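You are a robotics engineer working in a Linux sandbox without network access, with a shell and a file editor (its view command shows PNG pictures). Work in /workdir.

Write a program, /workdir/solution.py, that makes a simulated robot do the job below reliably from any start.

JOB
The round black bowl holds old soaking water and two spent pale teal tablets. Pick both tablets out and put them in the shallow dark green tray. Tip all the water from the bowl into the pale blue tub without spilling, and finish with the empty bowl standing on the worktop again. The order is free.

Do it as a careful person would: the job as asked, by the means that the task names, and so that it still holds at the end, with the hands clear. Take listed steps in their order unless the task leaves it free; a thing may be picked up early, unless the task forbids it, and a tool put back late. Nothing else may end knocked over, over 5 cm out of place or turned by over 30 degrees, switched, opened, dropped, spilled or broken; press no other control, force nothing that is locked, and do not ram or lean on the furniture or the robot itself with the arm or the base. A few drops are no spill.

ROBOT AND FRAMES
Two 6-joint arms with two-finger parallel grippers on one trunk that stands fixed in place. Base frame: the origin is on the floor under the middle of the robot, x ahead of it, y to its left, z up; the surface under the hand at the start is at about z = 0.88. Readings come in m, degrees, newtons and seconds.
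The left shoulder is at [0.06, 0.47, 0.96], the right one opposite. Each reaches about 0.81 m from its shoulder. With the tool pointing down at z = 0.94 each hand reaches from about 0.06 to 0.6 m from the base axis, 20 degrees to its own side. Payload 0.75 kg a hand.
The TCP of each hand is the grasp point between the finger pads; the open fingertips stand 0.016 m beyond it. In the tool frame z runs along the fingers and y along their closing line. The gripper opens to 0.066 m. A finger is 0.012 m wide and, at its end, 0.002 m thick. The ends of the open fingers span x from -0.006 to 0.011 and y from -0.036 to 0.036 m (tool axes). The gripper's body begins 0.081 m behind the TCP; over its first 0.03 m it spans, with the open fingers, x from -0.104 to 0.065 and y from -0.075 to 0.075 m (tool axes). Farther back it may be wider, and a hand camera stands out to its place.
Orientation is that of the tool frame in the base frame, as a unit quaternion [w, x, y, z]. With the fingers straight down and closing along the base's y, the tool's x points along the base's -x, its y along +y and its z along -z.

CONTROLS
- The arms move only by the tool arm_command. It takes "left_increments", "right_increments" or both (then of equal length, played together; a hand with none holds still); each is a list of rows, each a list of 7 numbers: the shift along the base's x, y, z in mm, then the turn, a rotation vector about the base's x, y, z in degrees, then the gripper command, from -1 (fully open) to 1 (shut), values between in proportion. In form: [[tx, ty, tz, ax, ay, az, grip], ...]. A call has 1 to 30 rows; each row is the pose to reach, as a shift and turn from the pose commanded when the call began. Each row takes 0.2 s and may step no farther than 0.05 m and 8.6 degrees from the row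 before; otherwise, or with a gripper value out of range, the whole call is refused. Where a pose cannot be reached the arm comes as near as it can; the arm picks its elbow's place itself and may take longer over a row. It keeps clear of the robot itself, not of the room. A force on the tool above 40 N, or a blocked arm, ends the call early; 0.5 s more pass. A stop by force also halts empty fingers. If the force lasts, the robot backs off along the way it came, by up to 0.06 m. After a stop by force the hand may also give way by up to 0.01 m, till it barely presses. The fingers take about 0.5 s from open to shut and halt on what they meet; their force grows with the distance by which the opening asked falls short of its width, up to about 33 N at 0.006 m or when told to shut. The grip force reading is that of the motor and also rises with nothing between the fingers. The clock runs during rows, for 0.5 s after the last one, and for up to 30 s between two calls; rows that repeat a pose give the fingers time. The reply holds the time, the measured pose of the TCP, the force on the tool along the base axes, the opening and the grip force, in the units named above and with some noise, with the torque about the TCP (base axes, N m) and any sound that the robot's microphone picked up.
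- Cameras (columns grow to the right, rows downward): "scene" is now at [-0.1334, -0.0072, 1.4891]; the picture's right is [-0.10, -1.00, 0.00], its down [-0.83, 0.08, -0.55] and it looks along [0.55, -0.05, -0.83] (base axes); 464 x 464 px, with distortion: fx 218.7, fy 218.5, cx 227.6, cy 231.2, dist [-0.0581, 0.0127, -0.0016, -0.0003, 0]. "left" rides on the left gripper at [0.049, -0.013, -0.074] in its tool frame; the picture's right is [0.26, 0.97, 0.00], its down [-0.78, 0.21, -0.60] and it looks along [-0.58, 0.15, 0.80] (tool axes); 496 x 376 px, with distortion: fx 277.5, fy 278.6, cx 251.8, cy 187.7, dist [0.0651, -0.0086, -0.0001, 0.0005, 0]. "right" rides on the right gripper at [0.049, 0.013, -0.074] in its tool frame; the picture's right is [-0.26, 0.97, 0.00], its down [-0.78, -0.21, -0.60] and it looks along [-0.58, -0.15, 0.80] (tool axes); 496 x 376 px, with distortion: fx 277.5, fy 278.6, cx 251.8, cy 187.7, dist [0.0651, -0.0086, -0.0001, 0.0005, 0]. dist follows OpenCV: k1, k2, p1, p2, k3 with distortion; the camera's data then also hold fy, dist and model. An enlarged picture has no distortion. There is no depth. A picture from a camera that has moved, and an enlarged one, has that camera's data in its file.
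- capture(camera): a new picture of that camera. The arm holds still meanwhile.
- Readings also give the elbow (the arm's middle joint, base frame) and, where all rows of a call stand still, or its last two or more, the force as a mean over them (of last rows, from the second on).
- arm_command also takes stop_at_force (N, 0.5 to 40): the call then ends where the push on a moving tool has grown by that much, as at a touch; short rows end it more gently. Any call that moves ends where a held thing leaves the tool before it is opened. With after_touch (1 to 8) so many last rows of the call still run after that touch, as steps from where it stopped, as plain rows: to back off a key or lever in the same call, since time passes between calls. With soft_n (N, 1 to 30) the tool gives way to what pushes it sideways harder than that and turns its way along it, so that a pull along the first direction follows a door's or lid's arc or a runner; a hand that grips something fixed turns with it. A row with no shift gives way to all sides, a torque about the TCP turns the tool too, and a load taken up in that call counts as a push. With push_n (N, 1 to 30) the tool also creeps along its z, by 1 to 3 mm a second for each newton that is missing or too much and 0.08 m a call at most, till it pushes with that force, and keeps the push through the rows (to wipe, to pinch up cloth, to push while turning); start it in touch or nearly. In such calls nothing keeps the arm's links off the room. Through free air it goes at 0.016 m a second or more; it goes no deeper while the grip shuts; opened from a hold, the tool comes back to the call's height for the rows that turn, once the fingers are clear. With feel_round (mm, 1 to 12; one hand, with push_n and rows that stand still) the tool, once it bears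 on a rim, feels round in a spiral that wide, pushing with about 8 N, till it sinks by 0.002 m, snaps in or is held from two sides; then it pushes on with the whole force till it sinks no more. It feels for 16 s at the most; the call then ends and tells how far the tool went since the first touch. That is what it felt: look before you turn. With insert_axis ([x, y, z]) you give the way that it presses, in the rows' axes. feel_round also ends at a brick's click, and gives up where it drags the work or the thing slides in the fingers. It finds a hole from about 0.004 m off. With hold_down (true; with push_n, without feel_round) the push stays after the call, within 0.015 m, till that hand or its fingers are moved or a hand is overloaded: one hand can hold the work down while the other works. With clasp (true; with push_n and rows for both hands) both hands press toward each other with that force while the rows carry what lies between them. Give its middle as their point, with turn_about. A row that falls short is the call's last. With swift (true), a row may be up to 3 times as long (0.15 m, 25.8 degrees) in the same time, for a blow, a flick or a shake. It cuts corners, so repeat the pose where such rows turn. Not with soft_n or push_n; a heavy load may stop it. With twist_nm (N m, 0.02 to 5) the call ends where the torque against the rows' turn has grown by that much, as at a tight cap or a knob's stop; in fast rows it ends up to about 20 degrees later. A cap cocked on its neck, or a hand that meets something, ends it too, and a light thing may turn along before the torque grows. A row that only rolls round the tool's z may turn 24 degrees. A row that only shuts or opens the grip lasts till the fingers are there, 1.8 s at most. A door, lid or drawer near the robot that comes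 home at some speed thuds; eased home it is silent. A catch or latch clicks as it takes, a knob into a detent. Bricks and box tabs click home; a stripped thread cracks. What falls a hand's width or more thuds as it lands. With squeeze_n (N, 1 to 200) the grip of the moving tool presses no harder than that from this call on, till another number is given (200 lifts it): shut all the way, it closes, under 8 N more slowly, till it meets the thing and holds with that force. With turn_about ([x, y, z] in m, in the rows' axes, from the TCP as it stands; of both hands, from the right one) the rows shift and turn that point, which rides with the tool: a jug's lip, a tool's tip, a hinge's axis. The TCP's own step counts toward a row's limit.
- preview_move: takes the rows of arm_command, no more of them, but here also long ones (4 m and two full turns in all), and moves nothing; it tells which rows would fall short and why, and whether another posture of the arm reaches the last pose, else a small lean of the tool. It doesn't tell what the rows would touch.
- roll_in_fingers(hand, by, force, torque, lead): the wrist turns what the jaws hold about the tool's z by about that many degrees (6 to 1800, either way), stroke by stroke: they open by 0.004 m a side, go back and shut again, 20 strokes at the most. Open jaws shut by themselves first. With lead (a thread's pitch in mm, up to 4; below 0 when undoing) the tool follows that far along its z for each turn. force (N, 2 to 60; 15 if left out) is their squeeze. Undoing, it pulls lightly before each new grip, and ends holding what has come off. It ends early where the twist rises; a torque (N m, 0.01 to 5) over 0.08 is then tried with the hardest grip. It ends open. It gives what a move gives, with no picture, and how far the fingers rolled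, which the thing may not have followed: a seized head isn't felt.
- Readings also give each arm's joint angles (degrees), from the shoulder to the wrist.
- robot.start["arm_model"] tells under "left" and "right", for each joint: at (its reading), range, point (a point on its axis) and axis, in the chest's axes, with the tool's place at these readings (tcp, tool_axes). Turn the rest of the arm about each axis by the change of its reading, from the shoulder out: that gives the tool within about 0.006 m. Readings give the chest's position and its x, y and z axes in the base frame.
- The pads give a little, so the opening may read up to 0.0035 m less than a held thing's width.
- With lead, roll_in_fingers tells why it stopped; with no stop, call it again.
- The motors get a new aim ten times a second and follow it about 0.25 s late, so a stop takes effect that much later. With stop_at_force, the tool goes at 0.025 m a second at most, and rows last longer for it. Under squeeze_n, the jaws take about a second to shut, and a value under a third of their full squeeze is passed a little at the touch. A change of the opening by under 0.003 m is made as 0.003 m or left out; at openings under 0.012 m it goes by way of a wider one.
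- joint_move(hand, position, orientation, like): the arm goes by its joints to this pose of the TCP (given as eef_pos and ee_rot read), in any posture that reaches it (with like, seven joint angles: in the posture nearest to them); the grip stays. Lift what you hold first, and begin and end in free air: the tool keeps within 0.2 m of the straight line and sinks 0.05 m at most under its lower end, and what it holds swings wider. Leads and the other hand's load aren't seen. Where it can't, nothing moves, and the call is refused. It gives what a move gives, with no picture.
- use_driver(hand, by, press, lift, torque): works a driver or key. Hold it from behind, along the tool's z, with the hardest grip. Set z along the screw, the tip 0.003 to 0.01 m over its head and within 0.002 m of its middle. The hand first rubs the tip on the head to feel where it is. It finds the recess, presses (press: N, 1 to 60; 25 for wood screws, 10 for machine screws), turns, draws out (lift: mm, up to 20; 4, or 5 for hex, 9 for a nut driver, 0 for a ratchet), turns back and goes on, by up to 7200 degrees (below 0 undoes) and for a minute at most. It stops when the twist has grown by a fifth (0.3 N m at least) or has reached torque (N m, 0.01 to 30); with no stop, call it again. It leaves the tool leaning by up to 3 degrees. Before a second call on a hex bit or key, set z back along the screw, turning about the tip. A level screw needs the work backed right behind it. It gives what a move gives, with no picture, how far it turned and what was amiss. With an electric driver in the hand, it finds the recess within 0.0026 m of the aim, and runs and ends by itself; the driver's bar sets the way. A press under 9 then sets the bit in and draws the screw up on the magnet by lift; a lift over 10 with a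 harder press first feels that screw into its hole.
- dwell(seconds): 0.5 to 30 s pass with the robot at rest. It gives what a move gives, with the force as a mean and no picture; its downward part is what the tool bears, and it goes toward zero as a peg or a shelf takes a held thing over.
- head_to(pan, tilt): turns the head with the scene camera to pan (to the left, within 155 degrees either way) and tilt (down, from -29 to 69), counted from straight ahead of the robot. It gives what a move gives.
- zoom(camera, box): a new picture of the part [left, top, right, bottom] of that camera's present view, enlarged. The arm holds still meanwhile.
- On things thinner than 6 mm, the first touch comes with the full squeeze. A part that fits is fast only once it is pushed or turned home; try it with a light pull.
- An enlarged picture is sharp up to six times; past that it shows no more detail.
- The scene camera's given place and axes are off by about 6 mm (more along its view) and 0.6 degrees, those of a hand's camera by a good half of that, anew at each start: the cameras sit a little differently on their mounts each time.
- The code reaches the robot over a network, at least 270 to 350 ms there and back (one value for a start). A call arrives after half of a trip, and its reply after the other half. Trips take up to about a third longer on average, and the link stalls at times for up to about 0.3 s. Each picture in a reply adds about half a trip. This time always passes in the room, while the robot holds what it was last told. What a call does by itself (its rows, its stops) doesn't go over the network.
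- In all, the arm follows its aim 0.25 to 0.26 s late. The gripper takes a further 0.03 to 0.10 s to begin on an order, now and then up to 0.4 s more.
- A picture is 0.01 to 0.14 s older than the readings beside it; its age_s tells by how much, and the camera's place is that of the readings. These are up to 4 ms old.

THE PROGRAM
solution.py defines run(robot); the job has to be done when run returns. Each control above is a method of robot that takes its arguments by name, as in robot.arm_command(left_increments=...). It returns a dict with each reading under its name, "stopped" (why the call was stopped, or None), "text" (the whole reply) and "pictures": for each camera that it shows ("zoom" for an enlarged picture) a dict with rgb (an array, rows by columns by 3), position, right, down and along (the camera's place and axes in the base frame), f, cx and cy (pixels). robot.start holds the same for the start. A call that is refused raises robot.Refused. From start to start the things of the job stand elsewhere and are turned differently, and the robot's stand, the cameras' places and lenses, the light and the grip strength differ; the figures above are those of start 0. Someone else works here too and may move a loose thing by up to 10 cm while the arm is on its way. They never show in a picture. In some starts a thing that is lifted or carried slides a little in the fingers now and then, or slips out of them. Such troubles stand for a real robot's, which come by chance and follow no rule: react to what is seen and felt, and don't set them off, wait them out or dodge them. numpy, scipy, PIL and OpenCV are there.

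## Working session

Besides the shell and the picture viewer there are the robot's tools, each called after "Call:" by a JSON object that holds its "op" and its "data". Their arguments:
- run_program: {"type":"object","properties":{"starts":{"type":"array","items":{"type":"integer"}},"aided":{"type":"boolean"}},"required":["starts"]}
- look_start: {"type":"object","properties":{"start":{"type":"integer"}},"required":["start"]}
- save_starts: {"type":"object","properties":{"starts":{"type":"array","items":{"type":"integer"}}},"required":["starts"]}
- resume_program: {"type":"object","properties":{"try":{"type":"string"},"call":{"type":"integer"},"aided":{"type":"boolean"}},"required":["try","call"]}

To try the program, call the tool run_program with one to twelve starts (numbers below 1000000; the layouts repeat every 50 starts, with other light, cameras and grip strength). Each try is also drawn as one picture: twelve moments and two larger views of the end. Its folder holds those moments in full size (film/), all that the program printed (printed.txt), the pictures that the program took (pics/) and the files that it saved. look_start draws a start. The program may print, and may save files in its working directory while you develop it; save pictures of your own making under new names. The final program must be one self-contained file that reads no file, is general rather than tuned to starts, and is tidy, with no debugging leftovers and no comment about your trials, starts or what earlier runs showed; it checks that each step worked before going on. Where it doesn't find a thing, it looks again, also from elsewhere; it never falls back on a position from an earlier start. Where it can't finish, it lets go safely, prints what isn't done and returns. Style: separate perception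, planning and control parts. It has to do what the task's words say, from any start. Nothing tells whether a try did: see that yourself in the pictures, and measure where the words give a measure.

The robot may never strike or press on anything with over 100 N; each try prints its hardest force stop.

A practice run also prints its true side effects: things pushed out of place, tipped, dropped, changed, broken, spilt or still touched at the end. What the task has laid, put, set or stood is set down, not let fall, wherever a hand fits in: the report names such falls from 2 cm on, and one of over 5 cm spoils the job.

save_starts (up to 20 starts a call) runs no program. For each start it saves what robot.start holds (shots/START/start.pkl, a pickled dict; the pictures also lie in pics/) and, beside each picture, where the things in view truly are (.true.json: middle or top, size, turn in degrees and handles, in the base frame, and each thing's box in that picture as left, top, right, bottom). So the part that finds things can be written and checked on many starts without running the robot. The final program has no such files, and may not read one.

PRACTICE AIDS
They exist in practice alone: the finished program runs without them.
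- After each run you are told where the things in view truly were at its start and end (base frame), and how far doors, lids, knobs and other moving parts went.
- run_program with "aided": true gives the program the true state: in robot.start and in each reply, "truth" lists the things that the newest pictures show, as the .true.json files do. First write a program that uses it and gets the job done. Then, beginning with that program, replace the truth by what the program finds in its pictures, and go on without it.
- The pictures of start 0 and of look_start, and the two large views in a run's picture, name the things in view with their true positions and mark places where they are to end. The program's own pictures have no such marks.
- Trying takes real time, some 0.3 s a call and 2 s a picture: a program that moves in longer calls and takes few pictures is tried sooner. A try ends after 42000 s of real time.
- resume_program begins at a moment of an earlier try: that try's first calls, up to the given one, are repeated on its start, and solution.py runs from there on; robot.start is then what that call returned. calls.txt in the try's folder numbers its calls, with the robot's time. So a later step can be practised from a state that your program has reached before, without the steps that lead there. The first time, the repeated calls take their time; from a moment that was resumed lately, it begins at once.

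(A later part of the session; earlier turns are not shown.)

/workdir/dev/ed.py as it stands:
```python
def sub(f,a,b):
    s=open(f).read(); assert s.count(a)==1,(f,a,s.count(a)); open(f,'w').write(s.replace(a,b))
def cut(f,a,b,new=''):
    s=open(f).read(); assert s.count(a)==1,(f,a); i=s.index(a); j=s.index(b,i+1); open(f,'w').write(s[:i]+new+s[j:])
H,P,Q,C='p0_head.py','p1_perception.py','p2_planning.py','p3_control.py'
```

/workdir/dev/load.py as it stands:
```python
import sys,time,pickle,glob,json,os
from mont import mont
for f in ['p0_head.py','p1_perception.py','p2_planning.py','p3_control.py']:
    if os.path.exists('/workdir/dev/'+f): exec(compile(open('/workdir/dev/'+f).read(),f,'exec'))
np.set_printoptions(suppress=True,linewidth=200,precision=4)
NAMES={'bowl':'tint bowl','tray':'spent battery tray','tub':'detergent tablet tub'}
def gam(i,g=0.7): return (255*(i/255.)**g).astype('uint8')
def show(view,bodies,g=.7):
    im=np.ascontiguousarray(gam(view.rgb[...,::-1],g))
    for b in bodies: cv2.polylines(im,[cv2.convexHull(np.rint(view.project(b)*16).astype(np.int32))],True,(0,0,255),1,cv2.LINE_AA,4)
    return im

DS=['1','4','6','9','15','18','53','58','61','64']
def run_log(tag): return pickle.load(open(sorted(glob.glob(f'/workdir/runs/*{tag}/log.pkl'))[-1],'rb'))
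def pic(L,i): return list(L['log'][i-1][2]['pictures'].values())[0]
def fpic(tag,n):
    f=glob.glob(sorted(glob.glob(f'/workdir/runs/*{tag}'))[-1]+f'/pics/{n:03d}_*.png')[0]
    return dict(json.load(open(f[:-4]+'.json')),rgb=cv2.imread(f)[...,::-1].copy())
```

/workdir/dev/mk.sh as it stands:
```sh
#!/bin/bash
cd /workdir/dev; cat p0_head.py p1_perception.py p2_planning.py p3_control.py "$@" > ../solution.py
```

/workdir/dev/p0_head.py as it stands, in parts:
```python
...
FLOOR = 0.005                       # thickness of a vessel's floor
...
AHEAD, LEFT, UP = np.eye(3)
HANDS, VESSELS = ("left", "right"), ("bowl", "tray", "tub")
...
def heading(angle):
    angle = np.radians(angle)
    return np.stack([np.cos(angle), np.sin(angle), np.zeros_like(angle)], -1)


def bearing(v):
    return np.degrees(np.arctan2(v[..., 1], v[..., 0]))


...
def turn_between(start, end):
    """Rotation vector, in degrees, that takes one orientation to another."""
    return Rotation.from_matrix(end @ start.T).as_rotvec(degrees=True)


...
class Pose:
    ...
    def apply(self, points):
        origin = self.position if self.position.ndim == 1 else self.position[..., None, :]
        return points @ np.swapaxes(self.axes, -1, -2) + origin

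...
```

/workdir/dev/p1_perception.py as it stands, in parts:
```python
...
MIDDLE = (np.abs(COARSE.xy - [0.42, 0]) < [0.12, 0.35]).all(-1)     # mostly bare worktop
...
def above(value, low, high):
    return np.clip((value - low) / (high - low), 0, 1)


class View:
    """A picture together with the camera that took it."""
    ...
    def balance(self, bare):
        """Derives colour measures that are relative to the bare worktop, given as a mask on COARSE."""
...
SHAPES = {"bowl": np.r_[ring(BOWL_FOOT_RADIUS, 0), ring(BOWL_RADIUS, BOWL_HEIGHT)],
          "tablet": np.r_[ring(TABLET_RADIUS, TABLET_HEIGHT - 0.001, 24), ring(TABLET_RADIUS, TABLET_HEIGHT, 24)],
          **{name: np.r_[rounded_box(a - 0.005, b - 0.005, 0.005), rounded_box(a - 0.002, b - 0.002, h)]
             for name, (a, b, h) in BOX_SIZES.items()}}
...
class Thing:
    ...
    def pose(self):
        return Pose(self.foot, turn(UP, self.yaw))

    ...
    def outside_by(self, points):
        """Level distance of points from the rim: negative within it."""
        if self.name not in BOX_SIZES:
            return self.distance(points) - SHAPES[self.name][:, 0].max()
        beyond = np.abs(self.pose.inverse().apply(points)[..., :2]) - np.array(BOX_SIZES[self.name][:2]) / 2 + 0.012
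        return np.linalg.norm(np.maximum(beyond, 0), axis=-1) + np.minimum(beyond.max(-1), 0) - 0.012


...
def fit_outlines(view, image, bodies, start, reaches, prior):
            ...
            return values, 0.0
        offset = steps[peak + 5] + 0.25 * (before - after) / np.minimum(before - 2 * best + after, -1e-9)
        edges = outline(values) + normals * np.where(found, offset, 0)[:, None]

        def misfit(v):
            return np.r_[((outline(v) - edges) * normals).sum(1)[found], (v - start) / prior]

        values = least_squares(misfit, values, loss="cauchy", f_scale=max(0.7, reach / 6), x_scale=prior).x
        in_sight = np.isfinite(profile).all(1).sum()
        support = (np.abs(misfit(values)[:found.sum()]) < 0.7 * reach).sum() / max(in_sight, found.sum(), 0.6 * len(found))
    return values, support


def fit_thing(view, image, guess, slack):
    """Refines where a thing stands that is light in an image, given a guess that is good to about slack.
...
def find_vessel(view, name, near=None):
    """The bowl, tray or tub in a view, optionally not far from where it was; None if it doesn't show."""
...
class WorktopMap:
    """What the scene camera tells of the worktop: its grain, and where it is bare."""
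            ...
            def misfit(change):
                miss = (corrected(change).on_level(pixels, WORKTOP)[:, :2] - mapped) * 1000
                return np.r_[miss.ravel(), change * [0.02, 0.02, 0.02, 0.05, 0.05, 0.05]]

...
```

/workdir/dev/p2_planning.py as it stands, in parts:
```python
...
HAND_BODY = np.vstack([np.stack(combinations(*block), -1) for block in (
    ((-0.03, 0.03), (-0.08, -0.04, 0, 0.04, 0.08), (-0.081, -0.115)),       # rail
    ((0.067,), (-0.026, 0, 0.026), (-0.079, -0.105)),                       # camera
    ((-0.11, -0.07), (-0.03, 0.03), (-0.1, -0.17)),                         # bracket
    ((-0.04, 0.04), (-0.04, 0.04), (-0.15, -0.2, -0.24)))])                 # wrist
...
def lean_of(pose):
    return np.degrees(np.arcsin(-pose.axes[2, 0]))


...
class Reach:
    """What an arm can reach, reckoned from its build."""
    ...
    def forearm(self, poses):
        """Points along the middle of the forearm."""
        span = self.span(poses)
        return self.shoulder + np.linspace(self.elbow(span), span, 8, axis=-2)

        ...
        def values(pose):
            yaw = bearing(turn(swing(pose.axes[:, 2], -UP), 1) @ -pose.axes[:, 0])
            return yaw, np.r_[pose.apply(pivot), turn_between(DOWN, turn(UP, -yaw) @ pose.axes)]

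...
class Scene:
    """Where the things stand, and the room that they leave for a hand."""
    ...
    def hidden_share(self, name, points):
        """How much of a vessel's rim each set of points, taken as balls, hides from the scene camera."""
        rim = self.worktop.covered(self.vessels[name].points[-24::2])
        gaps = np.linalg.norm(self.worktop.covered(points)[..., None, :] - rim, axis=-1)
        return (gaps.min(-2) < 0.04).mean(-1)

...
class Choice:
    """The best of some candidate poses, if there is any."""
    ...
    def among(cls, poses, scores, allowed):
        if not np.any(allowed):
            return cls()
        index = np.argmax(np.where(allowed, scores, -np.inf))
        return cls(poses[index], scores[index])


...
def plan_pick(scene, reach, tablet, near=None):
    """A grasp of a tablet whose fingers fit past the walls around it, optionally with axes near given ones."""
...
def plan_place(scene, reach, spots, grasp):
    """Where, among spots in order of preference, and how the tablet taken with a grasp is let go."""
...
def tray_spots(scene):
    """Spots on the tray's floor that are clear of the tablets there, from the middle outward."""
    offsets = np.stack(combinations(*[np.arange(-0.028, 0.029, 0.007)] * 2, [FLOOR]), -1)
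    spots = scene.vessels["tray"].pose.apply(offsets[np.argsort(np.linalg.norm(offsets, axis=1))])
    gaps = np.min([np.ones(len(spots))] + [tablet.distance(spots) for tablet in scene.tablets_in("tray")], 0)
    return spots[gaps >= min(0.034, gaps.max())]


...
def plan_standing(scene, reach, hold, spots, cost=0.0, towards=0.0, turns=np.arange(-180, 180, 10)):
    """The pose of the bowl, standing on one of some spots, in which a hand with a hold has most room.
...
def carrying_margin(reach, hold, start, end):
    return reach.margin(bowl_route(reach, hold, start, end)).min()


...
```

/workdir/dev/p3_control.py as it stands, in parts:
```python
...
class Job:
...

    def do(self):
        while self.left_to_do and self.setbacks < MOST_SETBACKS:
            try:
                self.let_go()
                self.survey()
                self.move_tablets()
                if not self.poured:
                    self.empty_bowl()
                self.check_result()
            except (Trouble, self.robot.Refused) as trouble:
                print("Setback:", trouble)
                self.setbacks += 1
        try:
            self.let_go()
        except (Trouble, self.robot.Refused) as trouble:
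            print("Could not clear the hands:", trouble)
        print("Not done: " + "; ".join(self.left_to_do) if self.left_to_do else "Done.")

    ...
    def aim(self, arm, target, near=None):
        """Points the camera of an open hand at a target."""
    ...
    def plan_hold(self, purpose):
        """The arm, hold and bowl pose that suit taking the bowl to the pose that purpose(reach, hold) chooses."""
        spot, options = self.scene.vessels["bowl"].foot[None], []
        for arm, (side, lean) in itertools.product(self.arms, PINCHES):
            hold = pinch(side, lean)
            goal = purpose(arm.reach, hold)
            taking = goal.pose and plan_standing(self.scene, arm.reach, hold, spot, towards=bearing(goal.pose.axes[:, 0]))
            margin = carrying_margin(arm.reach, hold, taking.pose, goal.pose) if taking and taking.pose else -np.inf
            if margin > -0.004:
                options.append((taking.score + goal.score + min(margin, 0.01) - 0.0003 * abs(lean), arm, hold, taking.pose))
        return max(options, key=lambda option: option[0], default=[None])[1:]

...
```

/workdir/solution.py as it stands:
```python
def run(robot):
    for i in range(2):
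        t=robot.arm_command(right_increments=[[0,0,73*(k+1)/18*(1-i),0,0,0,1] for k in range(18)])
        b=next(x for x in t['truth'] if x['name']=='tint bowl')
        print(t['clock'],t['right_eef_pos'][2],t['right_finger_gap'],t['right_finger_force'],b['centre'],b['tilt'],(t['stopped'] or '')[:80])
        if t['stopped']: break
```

View /workdir/runs/036_start53/film.png

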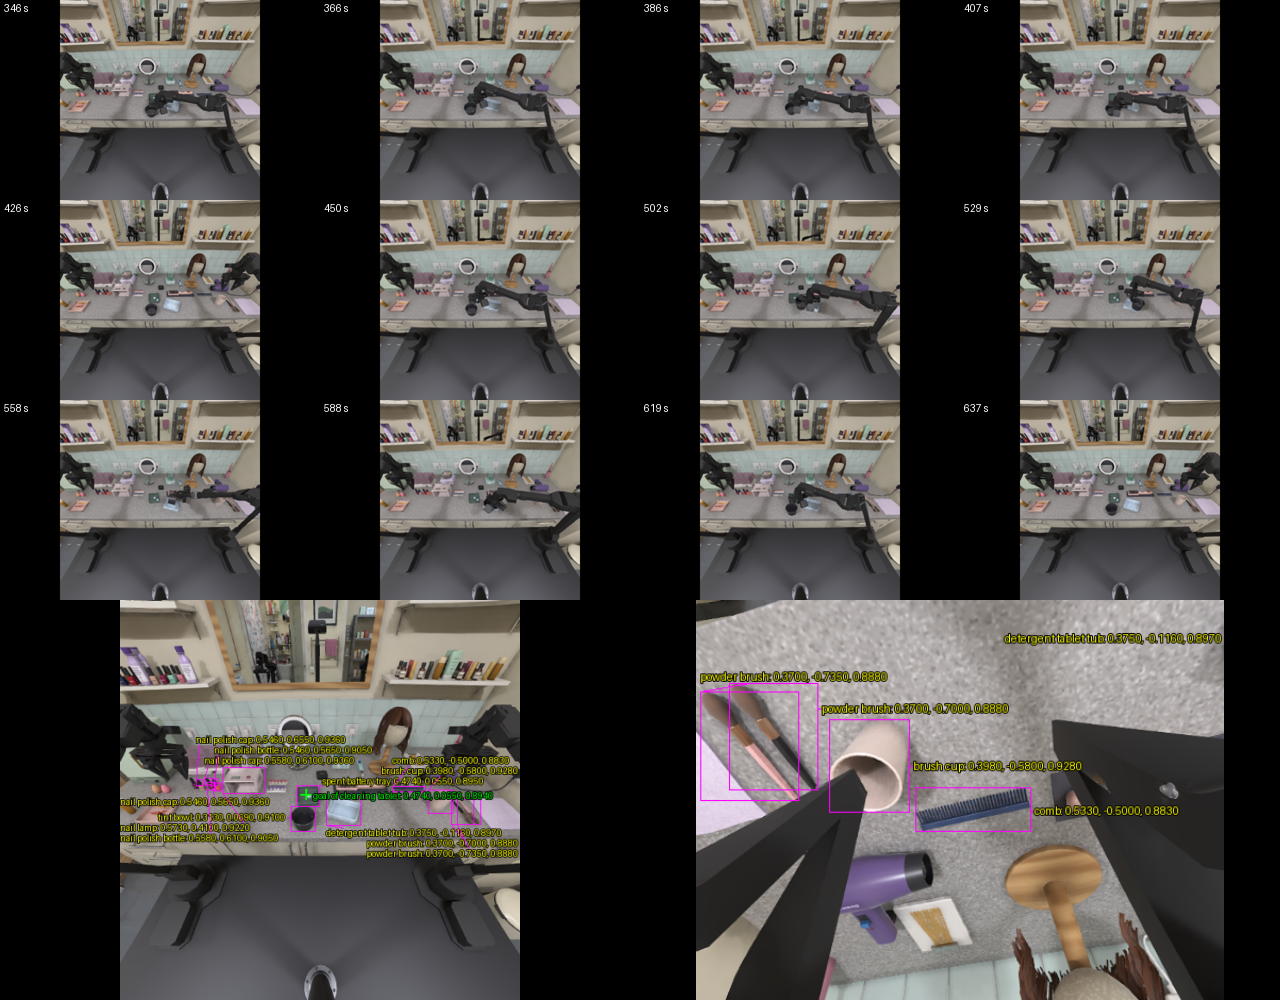

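```bash
cd /workdir/dev; python - <<'E'
from ed import *
sub(C,'''            except (Trouble, self.robot.Refused) as trouble:
                print("Setback:", trouble)''','''            except mishaps as trouble:
                print("Setback:", trouble)''')
sub(C,'''        except (Trouble, self.robot.Refused) as trouble:
            print("Could not''','''        except mishaps as trouble:
            print("Could not''')
sub(C,'''    def do(self):
''','''    def do(self):
        unreadable_picture = (ValueError, IndexError, cv2.error)
        mishaps = (Trouble, self.robot.Refused, *unreadable_picture)
''')
E
./mk.sh; cd ..; python - <<'E'
import ast,re,collections
s=open('solution.py').read(); t=ast.parse(s); words=collections.Counter(re.findall(r'[A-Za-z_]\w*',s))
names=[n.name for n in ast.walk(t) if isinstance(n,(ast.FunctionDef,ast.ClassDef))]+[n.id for n in ast.walk(t) if isinstance(n,ast.Name) and isinstance(n.ctx,ast.Store)]+[n.attr for n in ast.walk(t) if isinstance(n,ast.Attribute) and isinstance(n.ctx,ast.Store)]+[a.arg for a in ast.walk(t) if isinstance(a,ast.arg)]
print('unused',sorted({n for n in names if words[n]<2})); L=s.split('\n'); print(len(L),'lines; longest',max(map(len,L)),'over 120:',sum(len(l)>120 for l in L))
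for i,l in enumerate(L):
    if len(l)>120: print(i+1,len(l),l.strip()[:135])
E
python -m pyflakes solution.py 2>&1 | head; grep -n -i -E "start [0-9]|run [0-9]|trial|debug|pickle|open\(" solution.py
```

```text
unused ['__getitem__', '__matmul__']
1602 lines; longest 129 over 120: 13
220 129 return np.maximum(above(green + blue, 0.06, 0.14) * above(blue, -0.02, 0.03), self.glare) * above(light, -0.3, -0.05)
324 123 support = (np.abs(misfit(values)[:found.sum()]) < 0.7 * reach).sum() / max(in_sight, found.sum(), 0.6 * len(found))
387 125 found += [fit_thing(view, edges, Thing(name, guess.foot, guess.yaw + yaw), 0.008) for yaw in (0, 90)[:len(yaws)]]
776 128 heights = [vessel.height + gap - 2 * np.maximum(vessel.outside_by(points) - gap, 0) for vessel in self.vessels.values()]
909 121 return Choice.among(bowls, np.minimum(room, 0.025) + np.minimum(margin, 0.025) - cost, (room > 0.014) & (margin > 0))
962 122 hidden = scene.hidden_share("tub", np.hstack([ready.apply(0.6 * SHAPES["bowl"][::8]), (ready @ hold).apply(HAND_BODY),
1023 121 rows = [[*(goal.position - self.reading.position) * 1000, *turn_between(self.reading.axes, goal.axes), self.grip]
1215 121 self.aim(arm, min(spots, key=lambda spot: np.linalg.norm(spot[:2] - [x, share * arm.reach.shoulder[1]])))
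1293 122 """Where tablets may lie, the likeliest first; last come the spots that the vessels hide from the scene camera."""
1318 122 options = [(arm, tablet, plan_pick(self.scene, arm.reach, tablet)) for arm in self.arms for tablet in waiting]
1407 122 taking = goal.pose and plan_standing(self.scene, arm.reach, hold, spot, towards=bearing(goal.pose.axes[:, 0]))
1410 124 options.append((taking.score + goal.score + min(margin, 0.01) - 0.0003 * abs(lean), arm, hold, taking.pose))
1459 122 """Looks whether the upright bowl has slid down in the fingers, which makes it seem nearer to the scene camera."""
python3.13: No module named pyflakes
```

```bash
cd /workdir/dev; python - <<'E'
from ed import *
sub(P,'''            return np.maximum(above(green + blue, 0.06, 0.14) * above(blue, -0.02, 0.03), self.glare) * above(light, -0.3, -0.05)
''','''            pale_blue = above(green + blue, 0.06, 0.14) * above(blue, -0.02, 0.03)
            return np.maximum(pale_blue, self.glare) * above(light, -0.3, -0.05)
''')
sub(P,'''        in_sight = np.isfinite(profile).all(1).sum()
        support = (np.abs(misfit(values)[:found.sum()]) < 0.7 * reach).sum() / max(in_sight, found.sum(), 0.6 * len(found))
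''','''        in_sight = max(np.isfinite(profile).all(1).sum(), found.sum(), 0.6 * len(found))
        support = (np.abs(misfit(values)[:found.sum()]) < 0.7 * reach).sum() / in_sight
''')
sub(P,'''            found += [fit_thing(view, edges, Thing(name, guess.foot, guess.yaw + yaw), 0.008) for yaw in (0, 90)[:len(yaws)]]
''','''            for yaw in (0,) if name == "bowl" else (0, 90):
                found.append(fit_thing(view, edges, Thing(name, guess.foot, guess.yaw + yaw), 0.008))
''')
sub(Q,'''np.maximum(vessel.outside_by(points) - gap, 0) for vessel in self.vessels.values()]''','''np.maximum(vessel.outside_by(points) - gap, 0)
                   for vessel in self.vessels.values()]''')
sub(Q,'''    return Choice.among(bowls, np.minimum(room, 0.025) + np.minimum(margin, 0.025) - cost, (room > 0.014) & (margin > 0))''','''    scores = np.minimum(room, 0.025) + np.minimum(margin, 0.025) - cost
    return Choice.among(bowls, scores, (room > 0.014) & (margin > 0))''')
sub(Q,'''    hidden = scene.hidden_share("tub", np.hstack([ready.apply(0.6 * SHAPES["bowl"][::8]), (ready @ hold).apply(HAND_BODY),
                                                  reach.forearm(ready @ hold)]))
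''','''    in_front = [ready.apply(0.6 * SHAPES["bowl"][::8]), (ready @ hold).apply(HAND_BODY), reach.forearm(ready @ hold)]
    hidden = scene.hidden_share("tub", np.hstack(in_front))
''')
sub(C,'''        rows = [[*(goal.position - self.reading.position) * 1000, *turn_between(self.reading.axes, goal.axes), self.grip]
''','''        start = self.reading
        rows = [[*(goal.position - start.position) * 1000, *turn_between(start.axes, goal.axes), self.grip]
''')
sub(C,'''                self.aim(arm, min(spots, key=lambda spot: np.linalg.norm(spot[:2] - [x, share * arm.reach.shoulder[1]])))
''','''                wanted = [x, share * arm.reach.shoulder[1]]
                self.aim(arm, spots[np.linalg.norm(spots[:, :2] - wanted, axis=1).argmin()])
''')
sub(C,'last come the spots that the vessels hide from the scene camera.','last come spots that vessels hide from the scene camera.')
sub(C,'''plan_pick(self.scene, arm.reach, tablet)) for arm in self.arms for tablet in waiting]''','''plan_pick(self.scene, arm.reach, tablet))
                       for arm in self.arms for tablet in waiting]''')
cut(C,'''            taking = goal.pose and plan_standing(''','''        return max(options, key=lambda option: option[0], default''','''            if goal.pose is None:
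                continue
            taking = plan_standing(self.scene, arm.reach, hold, spot, towards=bearing(goal.pose.axes[:, 0]))
            margin = -np.inf if taking.pose is None else carrying_margin(arm.reach, hold, taking.pose, goal.pose)
            if margin > -0.004:
                score = taking.score + goal.score + min(margin, 0.01) - 0.0003 * abs(lean)
                options.append((score, arm, hold, taking.pose))
''')
sub(C,'Looks whether the upright bowl has slid down in the fingers, which makes it seem nearer to the scene camera.','Looks whether the upright bowl has slid down in the fingers: it then seems nearer to the scene camera.')
E
python t47.py | sed 's/over tray \[[^]]*\]//g' | cut -d'|' -f1,4 | head -4; ./mk.sh; awk 'length>120' ../solution.py | wc -l; cd ..; python -c "import solution; print('ok')"; mkdir -p dev/bak37; cp dev/p?_*.py dev/bak37/; cp solution.py dev/bak37/; md5sum solution.py
```

```text
1 | right lean -30 rel-0 lip 26 route n61 m6 right m34 back n61 m8 
4 | 0.5 0.8
6 | right lean -0 rel-0 lip 26 route n21 m21 right m22 back n21 m21 
9 | right lean -20 rel0 lip 26 route n26 m16 right m39 back n26 m16 
0
ok
1031cc3a2c88f8ed7ab826fcab243488  solution.py
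```

Call:
{"op": "run_program", "data": {"starts": [20,21,22,23,24,25]}}

```text
start 20: the program ran to its end; ended at 474 s after 269 calls; force stops 0; side effects: none; picture: runs/037_start20/film.png
truly, at the start (base frame, m): cleaning tablet middle [0.282, 0.047, 0.888], turned 110.0 degrees; spent battery tray middle [0.501, 0.081, 0.895], turned -81.0 degrees; cleaning tablet middle [0.292, 0.017, 0.888], turned 110.0 degrees; tint bowl middle [0.287, 0.032, 0.91], turned 110.0 degrees; detergent tablet tub middle [0.31, -0.128, 0.897], turned 1.0 degrees; press-on nail holder middle [0.528, 0.23, 0.894], turned -90.0 degrees; heated hair brush middle [0.548, -0.23, 0.901], turned -90.0 degrees; heat mat middle [0.548, -0.23, 0.881], turned -90.0 degrees; nail lamp start button middle [0.543, 0.365, 0.968], slid to -0.0 (shut 0.0, open 0.003); press-on nail holder middle [0.583, 0.23, 0.894], turned -90.0 degrees; heated hair brush switch middle [0.548, -0.321, 0.916], slid to -0.0 (shut 0.0, open 0.013)
truly, at the end (base frame, m): cleaning tablet middle [0.508, 0.076, 0.887], turned 119.0 degrees; spent battery tray middle [0.501, 0.081, 0.895], turned -80.0 degrees; cleaning tablet middle [0.483, 0.05, 0.887], turned 79.0 degrees; tint bowl middle [0.286, 0.037, 0.91], turned 104.0 degrees; detergent tablet tub middle [0.31, -0.128, 0.897], turned 1.0 degrees; brush cup middle [0.398, -0.58, 0.928], turned 0.0 degrees; nail polish cap middle [0.546, 0.565, 0.936], turned -63.0 degrees; powder brush middle [0.37, -0.7, 0.888], turned 0.0 degrees; comb middle [0.533, -0.5, 0.883], turned -90.0 degrees; nail polish cap middle [0.558, 0.61, 0.936], turned -72.0 degrees; heated hair brush switch middle [0.548, -0.321, 0.916], slid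 to -0.0 (shut 0.0, open 0.013); nail polish bottle middle [0.546, 0.565, 0.905], turned -63.0 degrees; nail lamp middle [0.573, 0.41, 0.922], turned -90.0 degrees; powder brush middle [0.37, -0.735, 0.888], turned 0.0 degrees; nail polish cap middle [0.546, 0.655, 0.936], turned -81.0 degrees; nail polish bottle middle [0.558, 0.61, 0.905], turned -72.0 degrees
truly, parts that move: nail lamp start button slides from 0 (shut) to 3 (open) mm: -0 at the start, -0 to -0 on the way, -0 at the end; heated hair brush switch slides from 0 (shut) to 13 (open) mm: -0 at the start, -0 to -0 on the way, -0 at the end; wax warmer dial turns from 0 (shut) to 240 (open) degrees: 0 at the start, 0 to 0 on the way, 0 at the end; powder compact lid turns from 0 (shut) to 125 (open) degrees: -0 at the start, -0 to -0 on the way, -0 at the end; brush washer start button slides from 0 (shut) to 3 (open) mm: -0 at the start, -0 to -0 on the way, -0 at the end; make-up mirror head turns from 0 (shut) to 30 (open) degrees: 0 at the start, 0 to 0 on the way, 0 at the end; scrub disc turns from 0 (shut) to 360 (open) degrees: -0 at the start, -0 to -0 on the way, -0 at the end; felt bit turns from 0 (shut) to 360 (open) degrees: -0 at the start, -0 to -0 on the way, -0 at the end
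Setback: the fingers did not get a firm hold of the bowl
Done.

start 21: the program ran to its end; ended at 342 s after 203 calls; force stops 0; side effects: none; picture: runs/037_start21/film.png
truly, at the start (base frame, m): cleaning tablet middle [0.29, 0.15, 0.888], turned -176.0 degrees; spent battery tray middle [0.505, 0.19, 0.895], turned 12.0 degrees; cleaning tablet middle [0.322, 0.152, 0.888], turned -176.0 degrees; tint bowl middle [0.306, 0.151, 0.91], turned -176.0 degrees; detergent tablet tub middle [0.314, -0.046, 0.897], turned 80.0 degrees; brush cup middle [0.398, -0.48, 0.928], turned 0.0 degrees; powder brush middle [0.37, -0.6, 0.888], turned 0.0 degrees; powder brush middle [0.37, -0.635, 0.888], turned 0.0 degrees; nail lamp start button middle [0.543, 0.465, 0.968], slid to -0.0 (shut 0.0, open 0.003); press-on nail holder middle [0.528, 0.33, 0.894], turned -90.0 degrees; comb middle [0.533, -0.4, 0.883], turned -90.0 degrees; press-on nail holder middle [0.583, 0.33, 0.894], turned -90.0 degrees; hair dryer middle [0.66, -0.582, 0.922], turned -90.0 degrees; cleaning cloth middle [0.36, -0.787, 0.883], its own corners [[0.261, -0.683, 0.883], [0.255, -0.88, 0.883], [0.454, -0.887, 0.883], [0.459, -0.69, 0.883]], 100% lying open; nail lamp middle [0.573, 0.51, 0.922], turned -90.0 degrees
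truly, at the end (base frame, m): cleaning tablet middle [0.499, 0.192, 0.887], turned 179.0 degrees; spent battery tray middle [0.502, 0.192, 0.895], turned 12.0 degrees; cleaning tablet middle [0.534, 0.181, 0.887], turned 173.0 degrees; tint bowl middle [0.304, 0.147, 0.91], turned -178.0 degrees; detergent tablet tub middle [0.314, -0.046, 0.897], turned 80.0 degrees; brush cup middle [0.398, -0.48, 0.928], turned 0.0 degrees; powder brush middle [0.37, -0.6, 0.888], turned 0.0 degrees; powder brush middle [0.37, -0.635, 0.888], turned 0.0 degrees; comb middle [0.533, -0.4, 0.883], turned -90.0 degrees; nail lamp middle [0.573, 0.51, 0.922], turned -90.0 degrees; press-on nail holder middle [0.528, 0.33, 0.894], turned -90.0 degrees; nail polish cap middle [0.546, 0.665, 0.936], turned -63.0 degrees; nail polish bottle middle [0.546, 0.665, 0.905], turned -63.0 degrees; press-on nail holder middle [0.583, 0.33, 0.894], turned -90.0 degrees; hair dryer middle [0.66, -0.582, 0.922], turned -90.0 degrees; cleaning cloth middle [0.36, -0.787, 0.883], its own corners [[0.261, -0.683, 0.883], [0.255, -0.88, 0.883], [0.454, -0.887, 0.883], [0.459, -0.69, 0.883]], 100% lying open
truly, parts that move: nail lamp start button slides from 0 (shut) to 3 (open) mm: -0 at the start, -0 to -0 on the way, -0 at the end; powder compact lid turns from 0 (shut) to 125 (open) degrees: -0 at the start, -0 to -0 on the way, -0 at the end; make-up mirror switch slides from 0 (shut) to 13 (open) mm: 0 at the start, 0 to 0 on the way, 0 at the end; make-up mirror head turns from 0 (shut) to 30 (open) degrees: 0 at the start, 0 to 0 on the way, 0 at the end; brush washer start button slides from 0 (shut) to 3 (open) mm: -0 at the start, -0 to -0 on the way, -0 at the end; heated hair brush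 switch slides from 0 (shut) to 13 (open) mm: -0 at the start, -0 to -0 on the way, -0 at the end; felt bit turns from 0 (shut) to 360 (open) degrees: -0 at the start, -0 to -0 on the way, -0 at the end
Done.

start 22: the program ran to its end; ended at 597 s after 375 calls; force stops 0; side effects: none; picture: runs/037_start22/film.png
truly, at the start (base frame, m): cleaning tablet middle [0.407, -0.01, 0.888], turned -93.0 degrees; spent battery tray middle [0.58, 0.095, 0.895], turned -101.0 degrees; cleaning tablet middle [0.409, 0.022, 0.888], turned -93.0 degrees; tint bowl middle [0.408, 0.006, 0.91], turned -93.0 degrees; detergent tablet tub middle [0.398, -0.169, 0.897], turned -13.0 degrees; heated hair brush middle [0.598, -0.18, 0.901], turned -90.0 degrees; press-on nail holder middle [0.578, 0.28, 0.894], turned -90.0 degrees; heat mat middle [0.598, -0.18, 0.881], turned -90.0 degrees; heated hair brush switch middle [0.598, -0.271, 0.916], slid to -0.0 (shut 0.0, open 0.013)
truly, at the end (base frame, m): cleaning tablet middle [0.578, 0.089, 0.887], turned -29.0 degrees; spent battery tray middle [0.58, 0.095, 0.895], turned -101.0 degrees; cleaning tablet middle [0.381, -0.274, 0.883], turned -89.0 degrees; tint bowl middle [0.393, 0.008, 0.91], turned -85.0 degrees; detergent tablet tub middle [0.398, -0.169, 0.897], turned -13.0 degrees; brush cup middle [0.448, -0.53, 0.928], turned 0.0 degrees; powder brush middle [0.42, -0.65, 0.888], turned 0.0 degrees; powder brush middle [0.42, -0.685, 0.888], turned 0.0 degrees; nail lamp start button middle [0.593, 0.415, 0.968], slid to -0.0 (shut 0.0, open 0.003); comb middle [0.583, -0.45, 0.883], turned -90.0 degrees; nail polish cap middle [0.596, 0.615, 0.936], turned -63.0 degrees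; nail lamp middle [0.623, 0.46, 0.922], turned -90.0 degrees; nail polish bottle middle [0.596, 0.615, 0.905], turned -63.0 degrees; nail polish cap middle [0.608, 0.66, 0.936], turned -72.0 degrees; press-on nail holder middle [0.578, 0.28, 0.894], turned -90.0 degrees
truly, parts that move: heated hair brush switch slides from 0 (shut) to 13 (open) mm: -0 at the start, -0 to -0 on the way, -0 at the end; nail lamp start button slides from 0 (shut) to 3 (open) mm: -0 at the start, -0 to -0 on the way, -0 at the end; felt bit turns from 0 (shut) to 360 (open) degrees: -0 at the start, -0 to -0 on the way, -0 at the end; powder compact lid turns from 0 (shut) to 125 (open) degrees: -0 at the start, -0 to -0 on the way, -0 at the end; make-up mirror switch slides from 0 (shut) to 13 (open) mm: 0 at the start, 0 to 0 on the way, 0 at the end; brush washer start button slides from 0 (shut) to 3 (open) mm: -0 at the start, -0 to -0 on the way, -0 at the end; right vanity bench cupboard door turns from 0 (shut) to 94 (open) degrees: 0 at the start, 0 to 0 on the way, 0 at the end; scrub disc turns from 0 (shut) to 360 (open) degrees: -0 at the start, -0 to -0 on the way, -0 at the end
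Setback: there is no place within reach for the tablet
Setback: the last look does not bear out putting both tablets in the tray
Setback: the last look does not bear out putting both tablets in the tray
Setback: the last look does not bear out putting both tablets in the tray
Setback: the last look does not bear out putting both tablets in the tray
Setback: the last look does not bear out putting both tablets in the tray
Setback: the last look does not bear out putting both tablets in the tray
Setback: the last look does not bear out putting both tablets in the tray
Setback: the last look does not bear out putting both tablets in the tray
Setback: the last look does not bear out putting both tablets in the tray
Not done: putting both tablets in the tray

start 23: the program ran to its end; ended at 402 s after 233 calls; force stops 0; side effects: none; picture: runs/037_start23/film.png
truly, at the start (base frame, m): cleaning tablet middle [0.33, 0.096, 0.888], turned -158.0 degrees; spent battery tray middle [0.442, -0.083, 0.895], turned -176.0 degrees; cleaning tablet middle [0.36, 0.108, 0.888], turned -158.0 degrees; tint bowl middle [0.345, 0.102, 0.91], turned -158.0 degrees; detergent tablet tub middle [0.402, -0.265, 0.897], turned 55.0 degrees; press-on nail holder middle [0.578, 0.18, 0.894], turned -90.0 degrees; nail lamp start button middle [0.593, 0.315, 0.968], slid to -0.0 (shut 0.0, open 0.003); heated hair brush middle [0.598, -0.28, 0.901], turned -90.0 degrees
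truly, at the end (base frame, m): cleaning tablet middle [0.448, -0.079, 0.887], turned 103.0 degrees; spent battery tray middle [0.441, -0.079, 0.895], turned -176.0 degrees; cleaning tablet middle [0.425, -0.054, 0.887], turned 105.0 degrees; tint bowl middle [0.34, 0.088, 0.91], turned -159.0 degrees; detergent tablet tub middle [0.402, -0.265, 0.897], turned 55.0 degrees; brush cup middle [0.448, -0.63, 0.928], turned 0.0 degrees; nail polish cap middle [0.596, 0.515, 0.936], turned -63.0 degrees; nail polish cap middle [0.608, 0.56, 0.936], turned -72.0 degrees; nail polish cap middle [0.596, 0.605, 0.936], turned -81.0 degrees; heated hair brush switch middle [0.598, -0.371, 0.916], slid to -0.0 (shut 0.0, open 0.013); nail polish bottle middle [0.596, 0.515, 0.905], turned -63.0 degrees; comb middle [0.583, -0.55, 0.883], turned -90.0 degrees; powder brush middle [0.42, -0.75, 0.888], turned 0.0 degrees; nail polish bottle middle [0.608, 0.56, 0.905], turned -72.0 degrees; clip tray middle [0.418, 0.75, 0.892], turned -90.0 degrees; nail polish bottle middle [0.596, 0.605, 0.905], turned -81.0 degrees
truly, parts that move: nail lamp start button slides from 0 (shut) to 3 (open) mm: -0 at the start, -0 to -0 on the way, -0 at the end; heated hair brush switch slides from 0 (shut) to 13 (open) mm: -0 at the start, -0 to -0 on the way, -0 at the end; hair clip jaw turns from 0 (shut) to 20 (open) degrees: -0 at the start, -0 to -0 on the way, -0 at the end; powder compact lid turns from 0 (shut) to 125 (open) degrees: -0 at the start, -0 to -0 on the way, -0 at the end; make-up mirror switch slides from 0 (shut) to 13 (open) mm: 0 at the start, 0 to 0 on the way, 0 at the end; brush washer start button slides from 0 (shut) to 3 (open) mm: -0 at the start, -0 to -0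 on the way, -0 at the end; felt bit turns from 0 (shut) to 360 (open) degrees: -0 at the start, -0 to -0 on the way, -0 at the end
Done.

start 24: the program ran to its end; ended at 408 s after 235 calls; force stops 0; side effects: none; picture: runs/037_start24/film.png
truly, at the start (base frame, m): cleaning tablet middle [0.348, 0.128, 0.888], turned 12.0 degrees; spent battery tray middle [0.479, 0.218, 0.895], turned -81.0 degrees; cleaning tablet middle [0.316, 0.122, 0.888], turned 12.0 degrees; tint bowl middle [0.332, 0.125, 0.91], turned 12.0 degrees; detergent tablet tub middle [0.386, -0.142, 0.897], turned -83.0 degrees; brush cup middle [0.448, -0.53, 0.928], turned 0.0 degrees; powder brush middle [0.42, -0.65, 0.888], turned 0.0 degrees; powder brush middle [0.42, -0.685, 0.888], turned 0.0 degrees; comb middle [0.583, -0.45, 0.883], turned -90.0 degrees; press-on nail holder middle [0.578, 0.28, 0.894], turned -90.0 degrees; nail lamp start button middle [0.593, 0.415, 0.968], slid to -0.0 (shut 0.0, open 0.003); press-on nail holder middle [0.633, 0.28, 0.894], turned -90.0 degrees
truly, at the end (base frame, m): cleaning tablet middle [0.479, 0.218, 0.887], turned 12.0 degrees; spent battery tray middle [0.479, 0.218, 0.895], turned -81.0 degrees; cleaning tablet middle [0.451, 0.242, 0.887], turned -53.0 degrees; tint bowl middle [0.329, 0.119, 0.91], turned 9.0 degrees; detergent tablet tub middle [0.386, -0.142, 0.897], turned -84.0 degrees; brush cup middle [0.448, -0.53, 0.928], turned 0.0 degrees; powder brush middle [0.42, -0.65, 0.888], turned 0.0 degrees; powder brush middle [0.42, -0.685, 0.888], turned 0.0 degrees; nail polish cap middle [0.596, 0.615, 0.936], turned -63.0 degrees; nail lamp middle [0.623, 0.46, 0.922], turned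 -90.0 degrees; comb middle [0.583, -0.45, 0.883], turned -90.0 degrees; nail polish bottle middle [0.596, 0.615, 0.905], turned -63.0 degrees; nail polish cap middle [0.608, 0.66, 0.936], turned -72.0 degrees; press-on nail holder middle [0.578, 0.28, 0.894], turned -90.0 degrees; nail polish bottle middle [0.608, 0.66, 0.905], turned -72.0 degrees
truly, parts that move: nail lamp start button slides from 0 (shut) to 3 (open) mm: -0 at the start, -0 to -0 on the way, -0 at the end; heated hair brush switch slides from 0 (shut) to 13 (open) mm: -0 at the start, -0 to -0 on the way, -0 at the end; powder compact lid turns from 0 (shut) to 125 (open) degrees: -0 at the start, -0 to -0 on the way, -0 at the end; make-up mirror switch slides from 0 (shut) to 13 (open) mm: 0 at the start, 0 to 0 on the way, 0 at the end; make-up mirror head turns from 0 (shut) to 30 (open) degrees: 0 at the start, 0 to 0 on the way, 0 at the end; felt bit turns from 0 (shut) to 360 (open) degrees: -0 at the start, -0 to -0 on the way, -0 at the end; brush washer start button slides from 0 (shut) to 3 (open) mm: -0 at the start, -0 to -0 on the way, -0 at the end
Done.

start 25: the program ran to its end; ended at 345 s after 213 calls; force stops 0; side effects: none; picture: runs/037_start25/film.png
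truly, at the start (base frame, m): cleaning tablet middle [0.322, 0.141, 0.888], turned 122.0 degrees; spent battery tray middle [0.509, 0.071, 0.895], turned 57.0 degrees; cleaning tablet middle [0.34, 0.113, 0.888], turned 122.0 degrees; tint bowl middle [0.331, 0.127, 0.91], turned 122.0 degrees; detergent tablet tub middle [0.35, -0.179, 0.897], turned 127.0 degrees; brush cup middle [0.398, -0.58, 0.928], turned 0.0 degrees; nail lamp start button middle [0.543, 0.365, 0.968], slid to -0.0 (shut 0.0, open 0.003); press-on nail holder middle [0.528, 0.23, 0.894], turned -90.0 degrees; powder brush middle [0.37, -0.7, 0.888], turned 0.0 degrees; comb middle [0.533, -0.5, 0.883], turned -90.0 degrees; powder brush middle [0.37, -0.735, 0.888], turned 0.0 degrees; press-on nail holder middle [0.583, 0.23, 0.894], turned -90.0 degrees; nail lamp middle [0.573, 0.41, 0.922], turned -90.0 degrees; wig stand middle [0.728, -0.4, 1.048], turned -90.0 degrees; heat mat middle [0.548, -0.23, 0.881], turned -90.0 degrees; heated hair brush middle [0.548, -0.23, 0.901], turned -90.0 degrees
truly, at the end (base frame, m): cleaning tablet middle [0.539, 0.068, 0.887], turned -174.0 degrees; spent battery tray middle [0.509, 0.071, 0.895], turned 57.0 degrees; cleaning tablet middle [0.505, 0.065, 0.887], turned 118.0 degrees; tint bowl middle [0.321, 0.127, 0.91], turned 124.0 degrees; detergent tablet tub middle [0.35, -0.179, 0.897], turned 127.0 degrees; brush cup middle [0.398, -0.58, 0.928], turned 0.0 degrees; nail lamp start button middle [0.543, 0.365, 0.968], slid to -0.0 (shut 0.0, open 0.003); nail polish cap middle [0.546, 0.565, 0.936], turned -63.0 degrees; powder brush middle [0.37, -0.7, 0.888], turned 0.0 degrees; comb middle [0.533, -0.5, 0.883], turned -90.0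 degrees; nail polish cap middle [0.558, 0.61, 0.936], turned -72.0 degrees; nail lamp middle [0.573, 0.41, 0.922], turned -90.0 degrees; nail polish bottle middle [0.546, 0.565, 0.905], turned -63.0 degrees; powder brush middle [0.37, -0.735, 0.888], turned 0.0 degrees; nail polish cap middle [0.546, 0.655, 0.936], turned -81.0 degrees; nail polish bottle middle [0.558, 0.61, 0.905], turned -72.0 degrees
truly, parts that move: nail lamp start button slides from 0 (shut) to 3 (open) mm: -0 at the start, -0 to -0 on the way, -0 at the end; heated hair brush switch slides from 0 (shut) to 13 (open) mm: -0 at the start, -0 to -0 on the way, -0 at the end; wax warmer dial turns from 0 (shut) to 240 (open) degrees: 0 at the start, 0 to 0 on the way, 0 at the end; powder compact lid turns from 0 (shut) to 125 (open) degrees: -0 at the start, -0 to -0 on the way, -0 at the end; make-up mirror switch slides from 0 (shut) to 13 (open) mm: 0 at the start, 0 to 0 on the way, 0 at the end; brush washer start button slides from 0 (shut) to 3 (open) mm: -0 at the start, -0 to -0 on the way, -0 at the end; make-up mirror head turns from 0 (shut) to 30 (open) degrees: 0 at the start, 0 to 0 on the way, 0 at the end; felt bit turns from 0 (shut) to 360 (open) degrees: -0 at the start, -0 to -0 on the way, -0 at the end
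Done.
```

```bash
cd /workdir/dev; ls ../runs/037_start22/pics/*.png | xargs -n1 basename | sed 's/.png//' | tr '\n' ' ' | cut -c1-700; echo; sed -n 1,3p ../runs/037_start22/calls.txt | cut -c1-200; cat > t69.py <<'E'
from load import *
def scene_of(tag,first):
    d=sorted(glob.glob(f'/workdir/runs/*{tag}'))[-1]; z=sorted(int(os.path.basename(f)[:3]) for f in glob.glob(d+'/pics/*zoom.png'))[first:first+5]
    v=View(fpic(tag,z[1])).balance(MIDDLE); V={n:find_vessel(v,n) for n in VESSELS}
    return Scene(V,WorktopMap([View(fpic(tag,n)).balance(MIDDLE) for n in z[2:]]))
if __name__=='__main__':
    S=scene_of('037_start22',0); print({n:(v.foot.round(3),round(v.yaw)) for n,v in S.vessels.items()}); b=S.vessels['bowl']
    S.tablets=[Thing('tablet',b.foot+UP*FLOOR+k*.016*heading(-93.)) for k in (1,-1)]
    for t in S.tablets:
        for h in HANDS:
            R=Reach(h); g=plan_pick(S,R,t); p=g.pose and plan_place(S,R,tray_spots(S),g.pose)
            print(t.foot.round(3),h,'pick %.4f'%g.score,g.pose and '%.0f m%.3f'%(lean_of(g.pose),R.margin(g.pose)),'place',p and ('%.4f'%p.score,p.pose and '%.0f m%.3f'%(lean_of(p.pose),R.margin(p.pose))))
E
python t69.py
```

```text
000_left 000_right 000_scene 005_scene 006_zoom 007_zoom 008_zoom 009_zoom 010_zoom 011_zoom 014_right 016_right 019_right 023_right 089_scene 090_zoom 091_zoom 092_zoom 093_zoom 094_zoom 095_zoom 098_right 100_right 104_left 107_left 110_left 149_left 164_left 168_right 173_right 174_zoom 206_zoom 213_zoom 221_right 223_zoom 226_zoom 248_zoom 272_zoom 273_zoom 274_zoom 276_right 280_scene 281_zoom 282_zoom 283_zoom 284_zoom 285_zoom 286_zoom 288_right 290_zoom 291_zoom 292_zoom 294_right 298_scene 299_zoom 300_zoom 301_zoom 302_zoom 303_zoom 304_zoom 306_right 308_zoom 309_zoom 310_zoom 312_right 316_scene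 317_zoom 318_zoom 319_zoom 320_zoom 321_zoom 322_zoom 324_right 326_zoom 327_zoom 328

1 4.1 s arm_command
2 8.4 s arm_command
3 9.8 s head_to
{'bowl': (array([ 0.399, -0.   ,  0.88 ]), 0), 'tray': (array([0.569, 0.087, 0.88 ]), 79), 'tub': (array([ 0.389, -0.172,  0.88 ]), 166)}
[ 0.399 -0.016  0.885] left pick 0.0022 16 m0.024 place ('0.0172', '30 m0.039')
[ 0.399 -0.016  0.885] right pick -inf None place None
[0.4   0.016 0.885] left pick -inf None place None
[0.4   0.016 0.885] right pick 0.0022 16 m0.024 place ('-0.0219', '50 m0.012')
```

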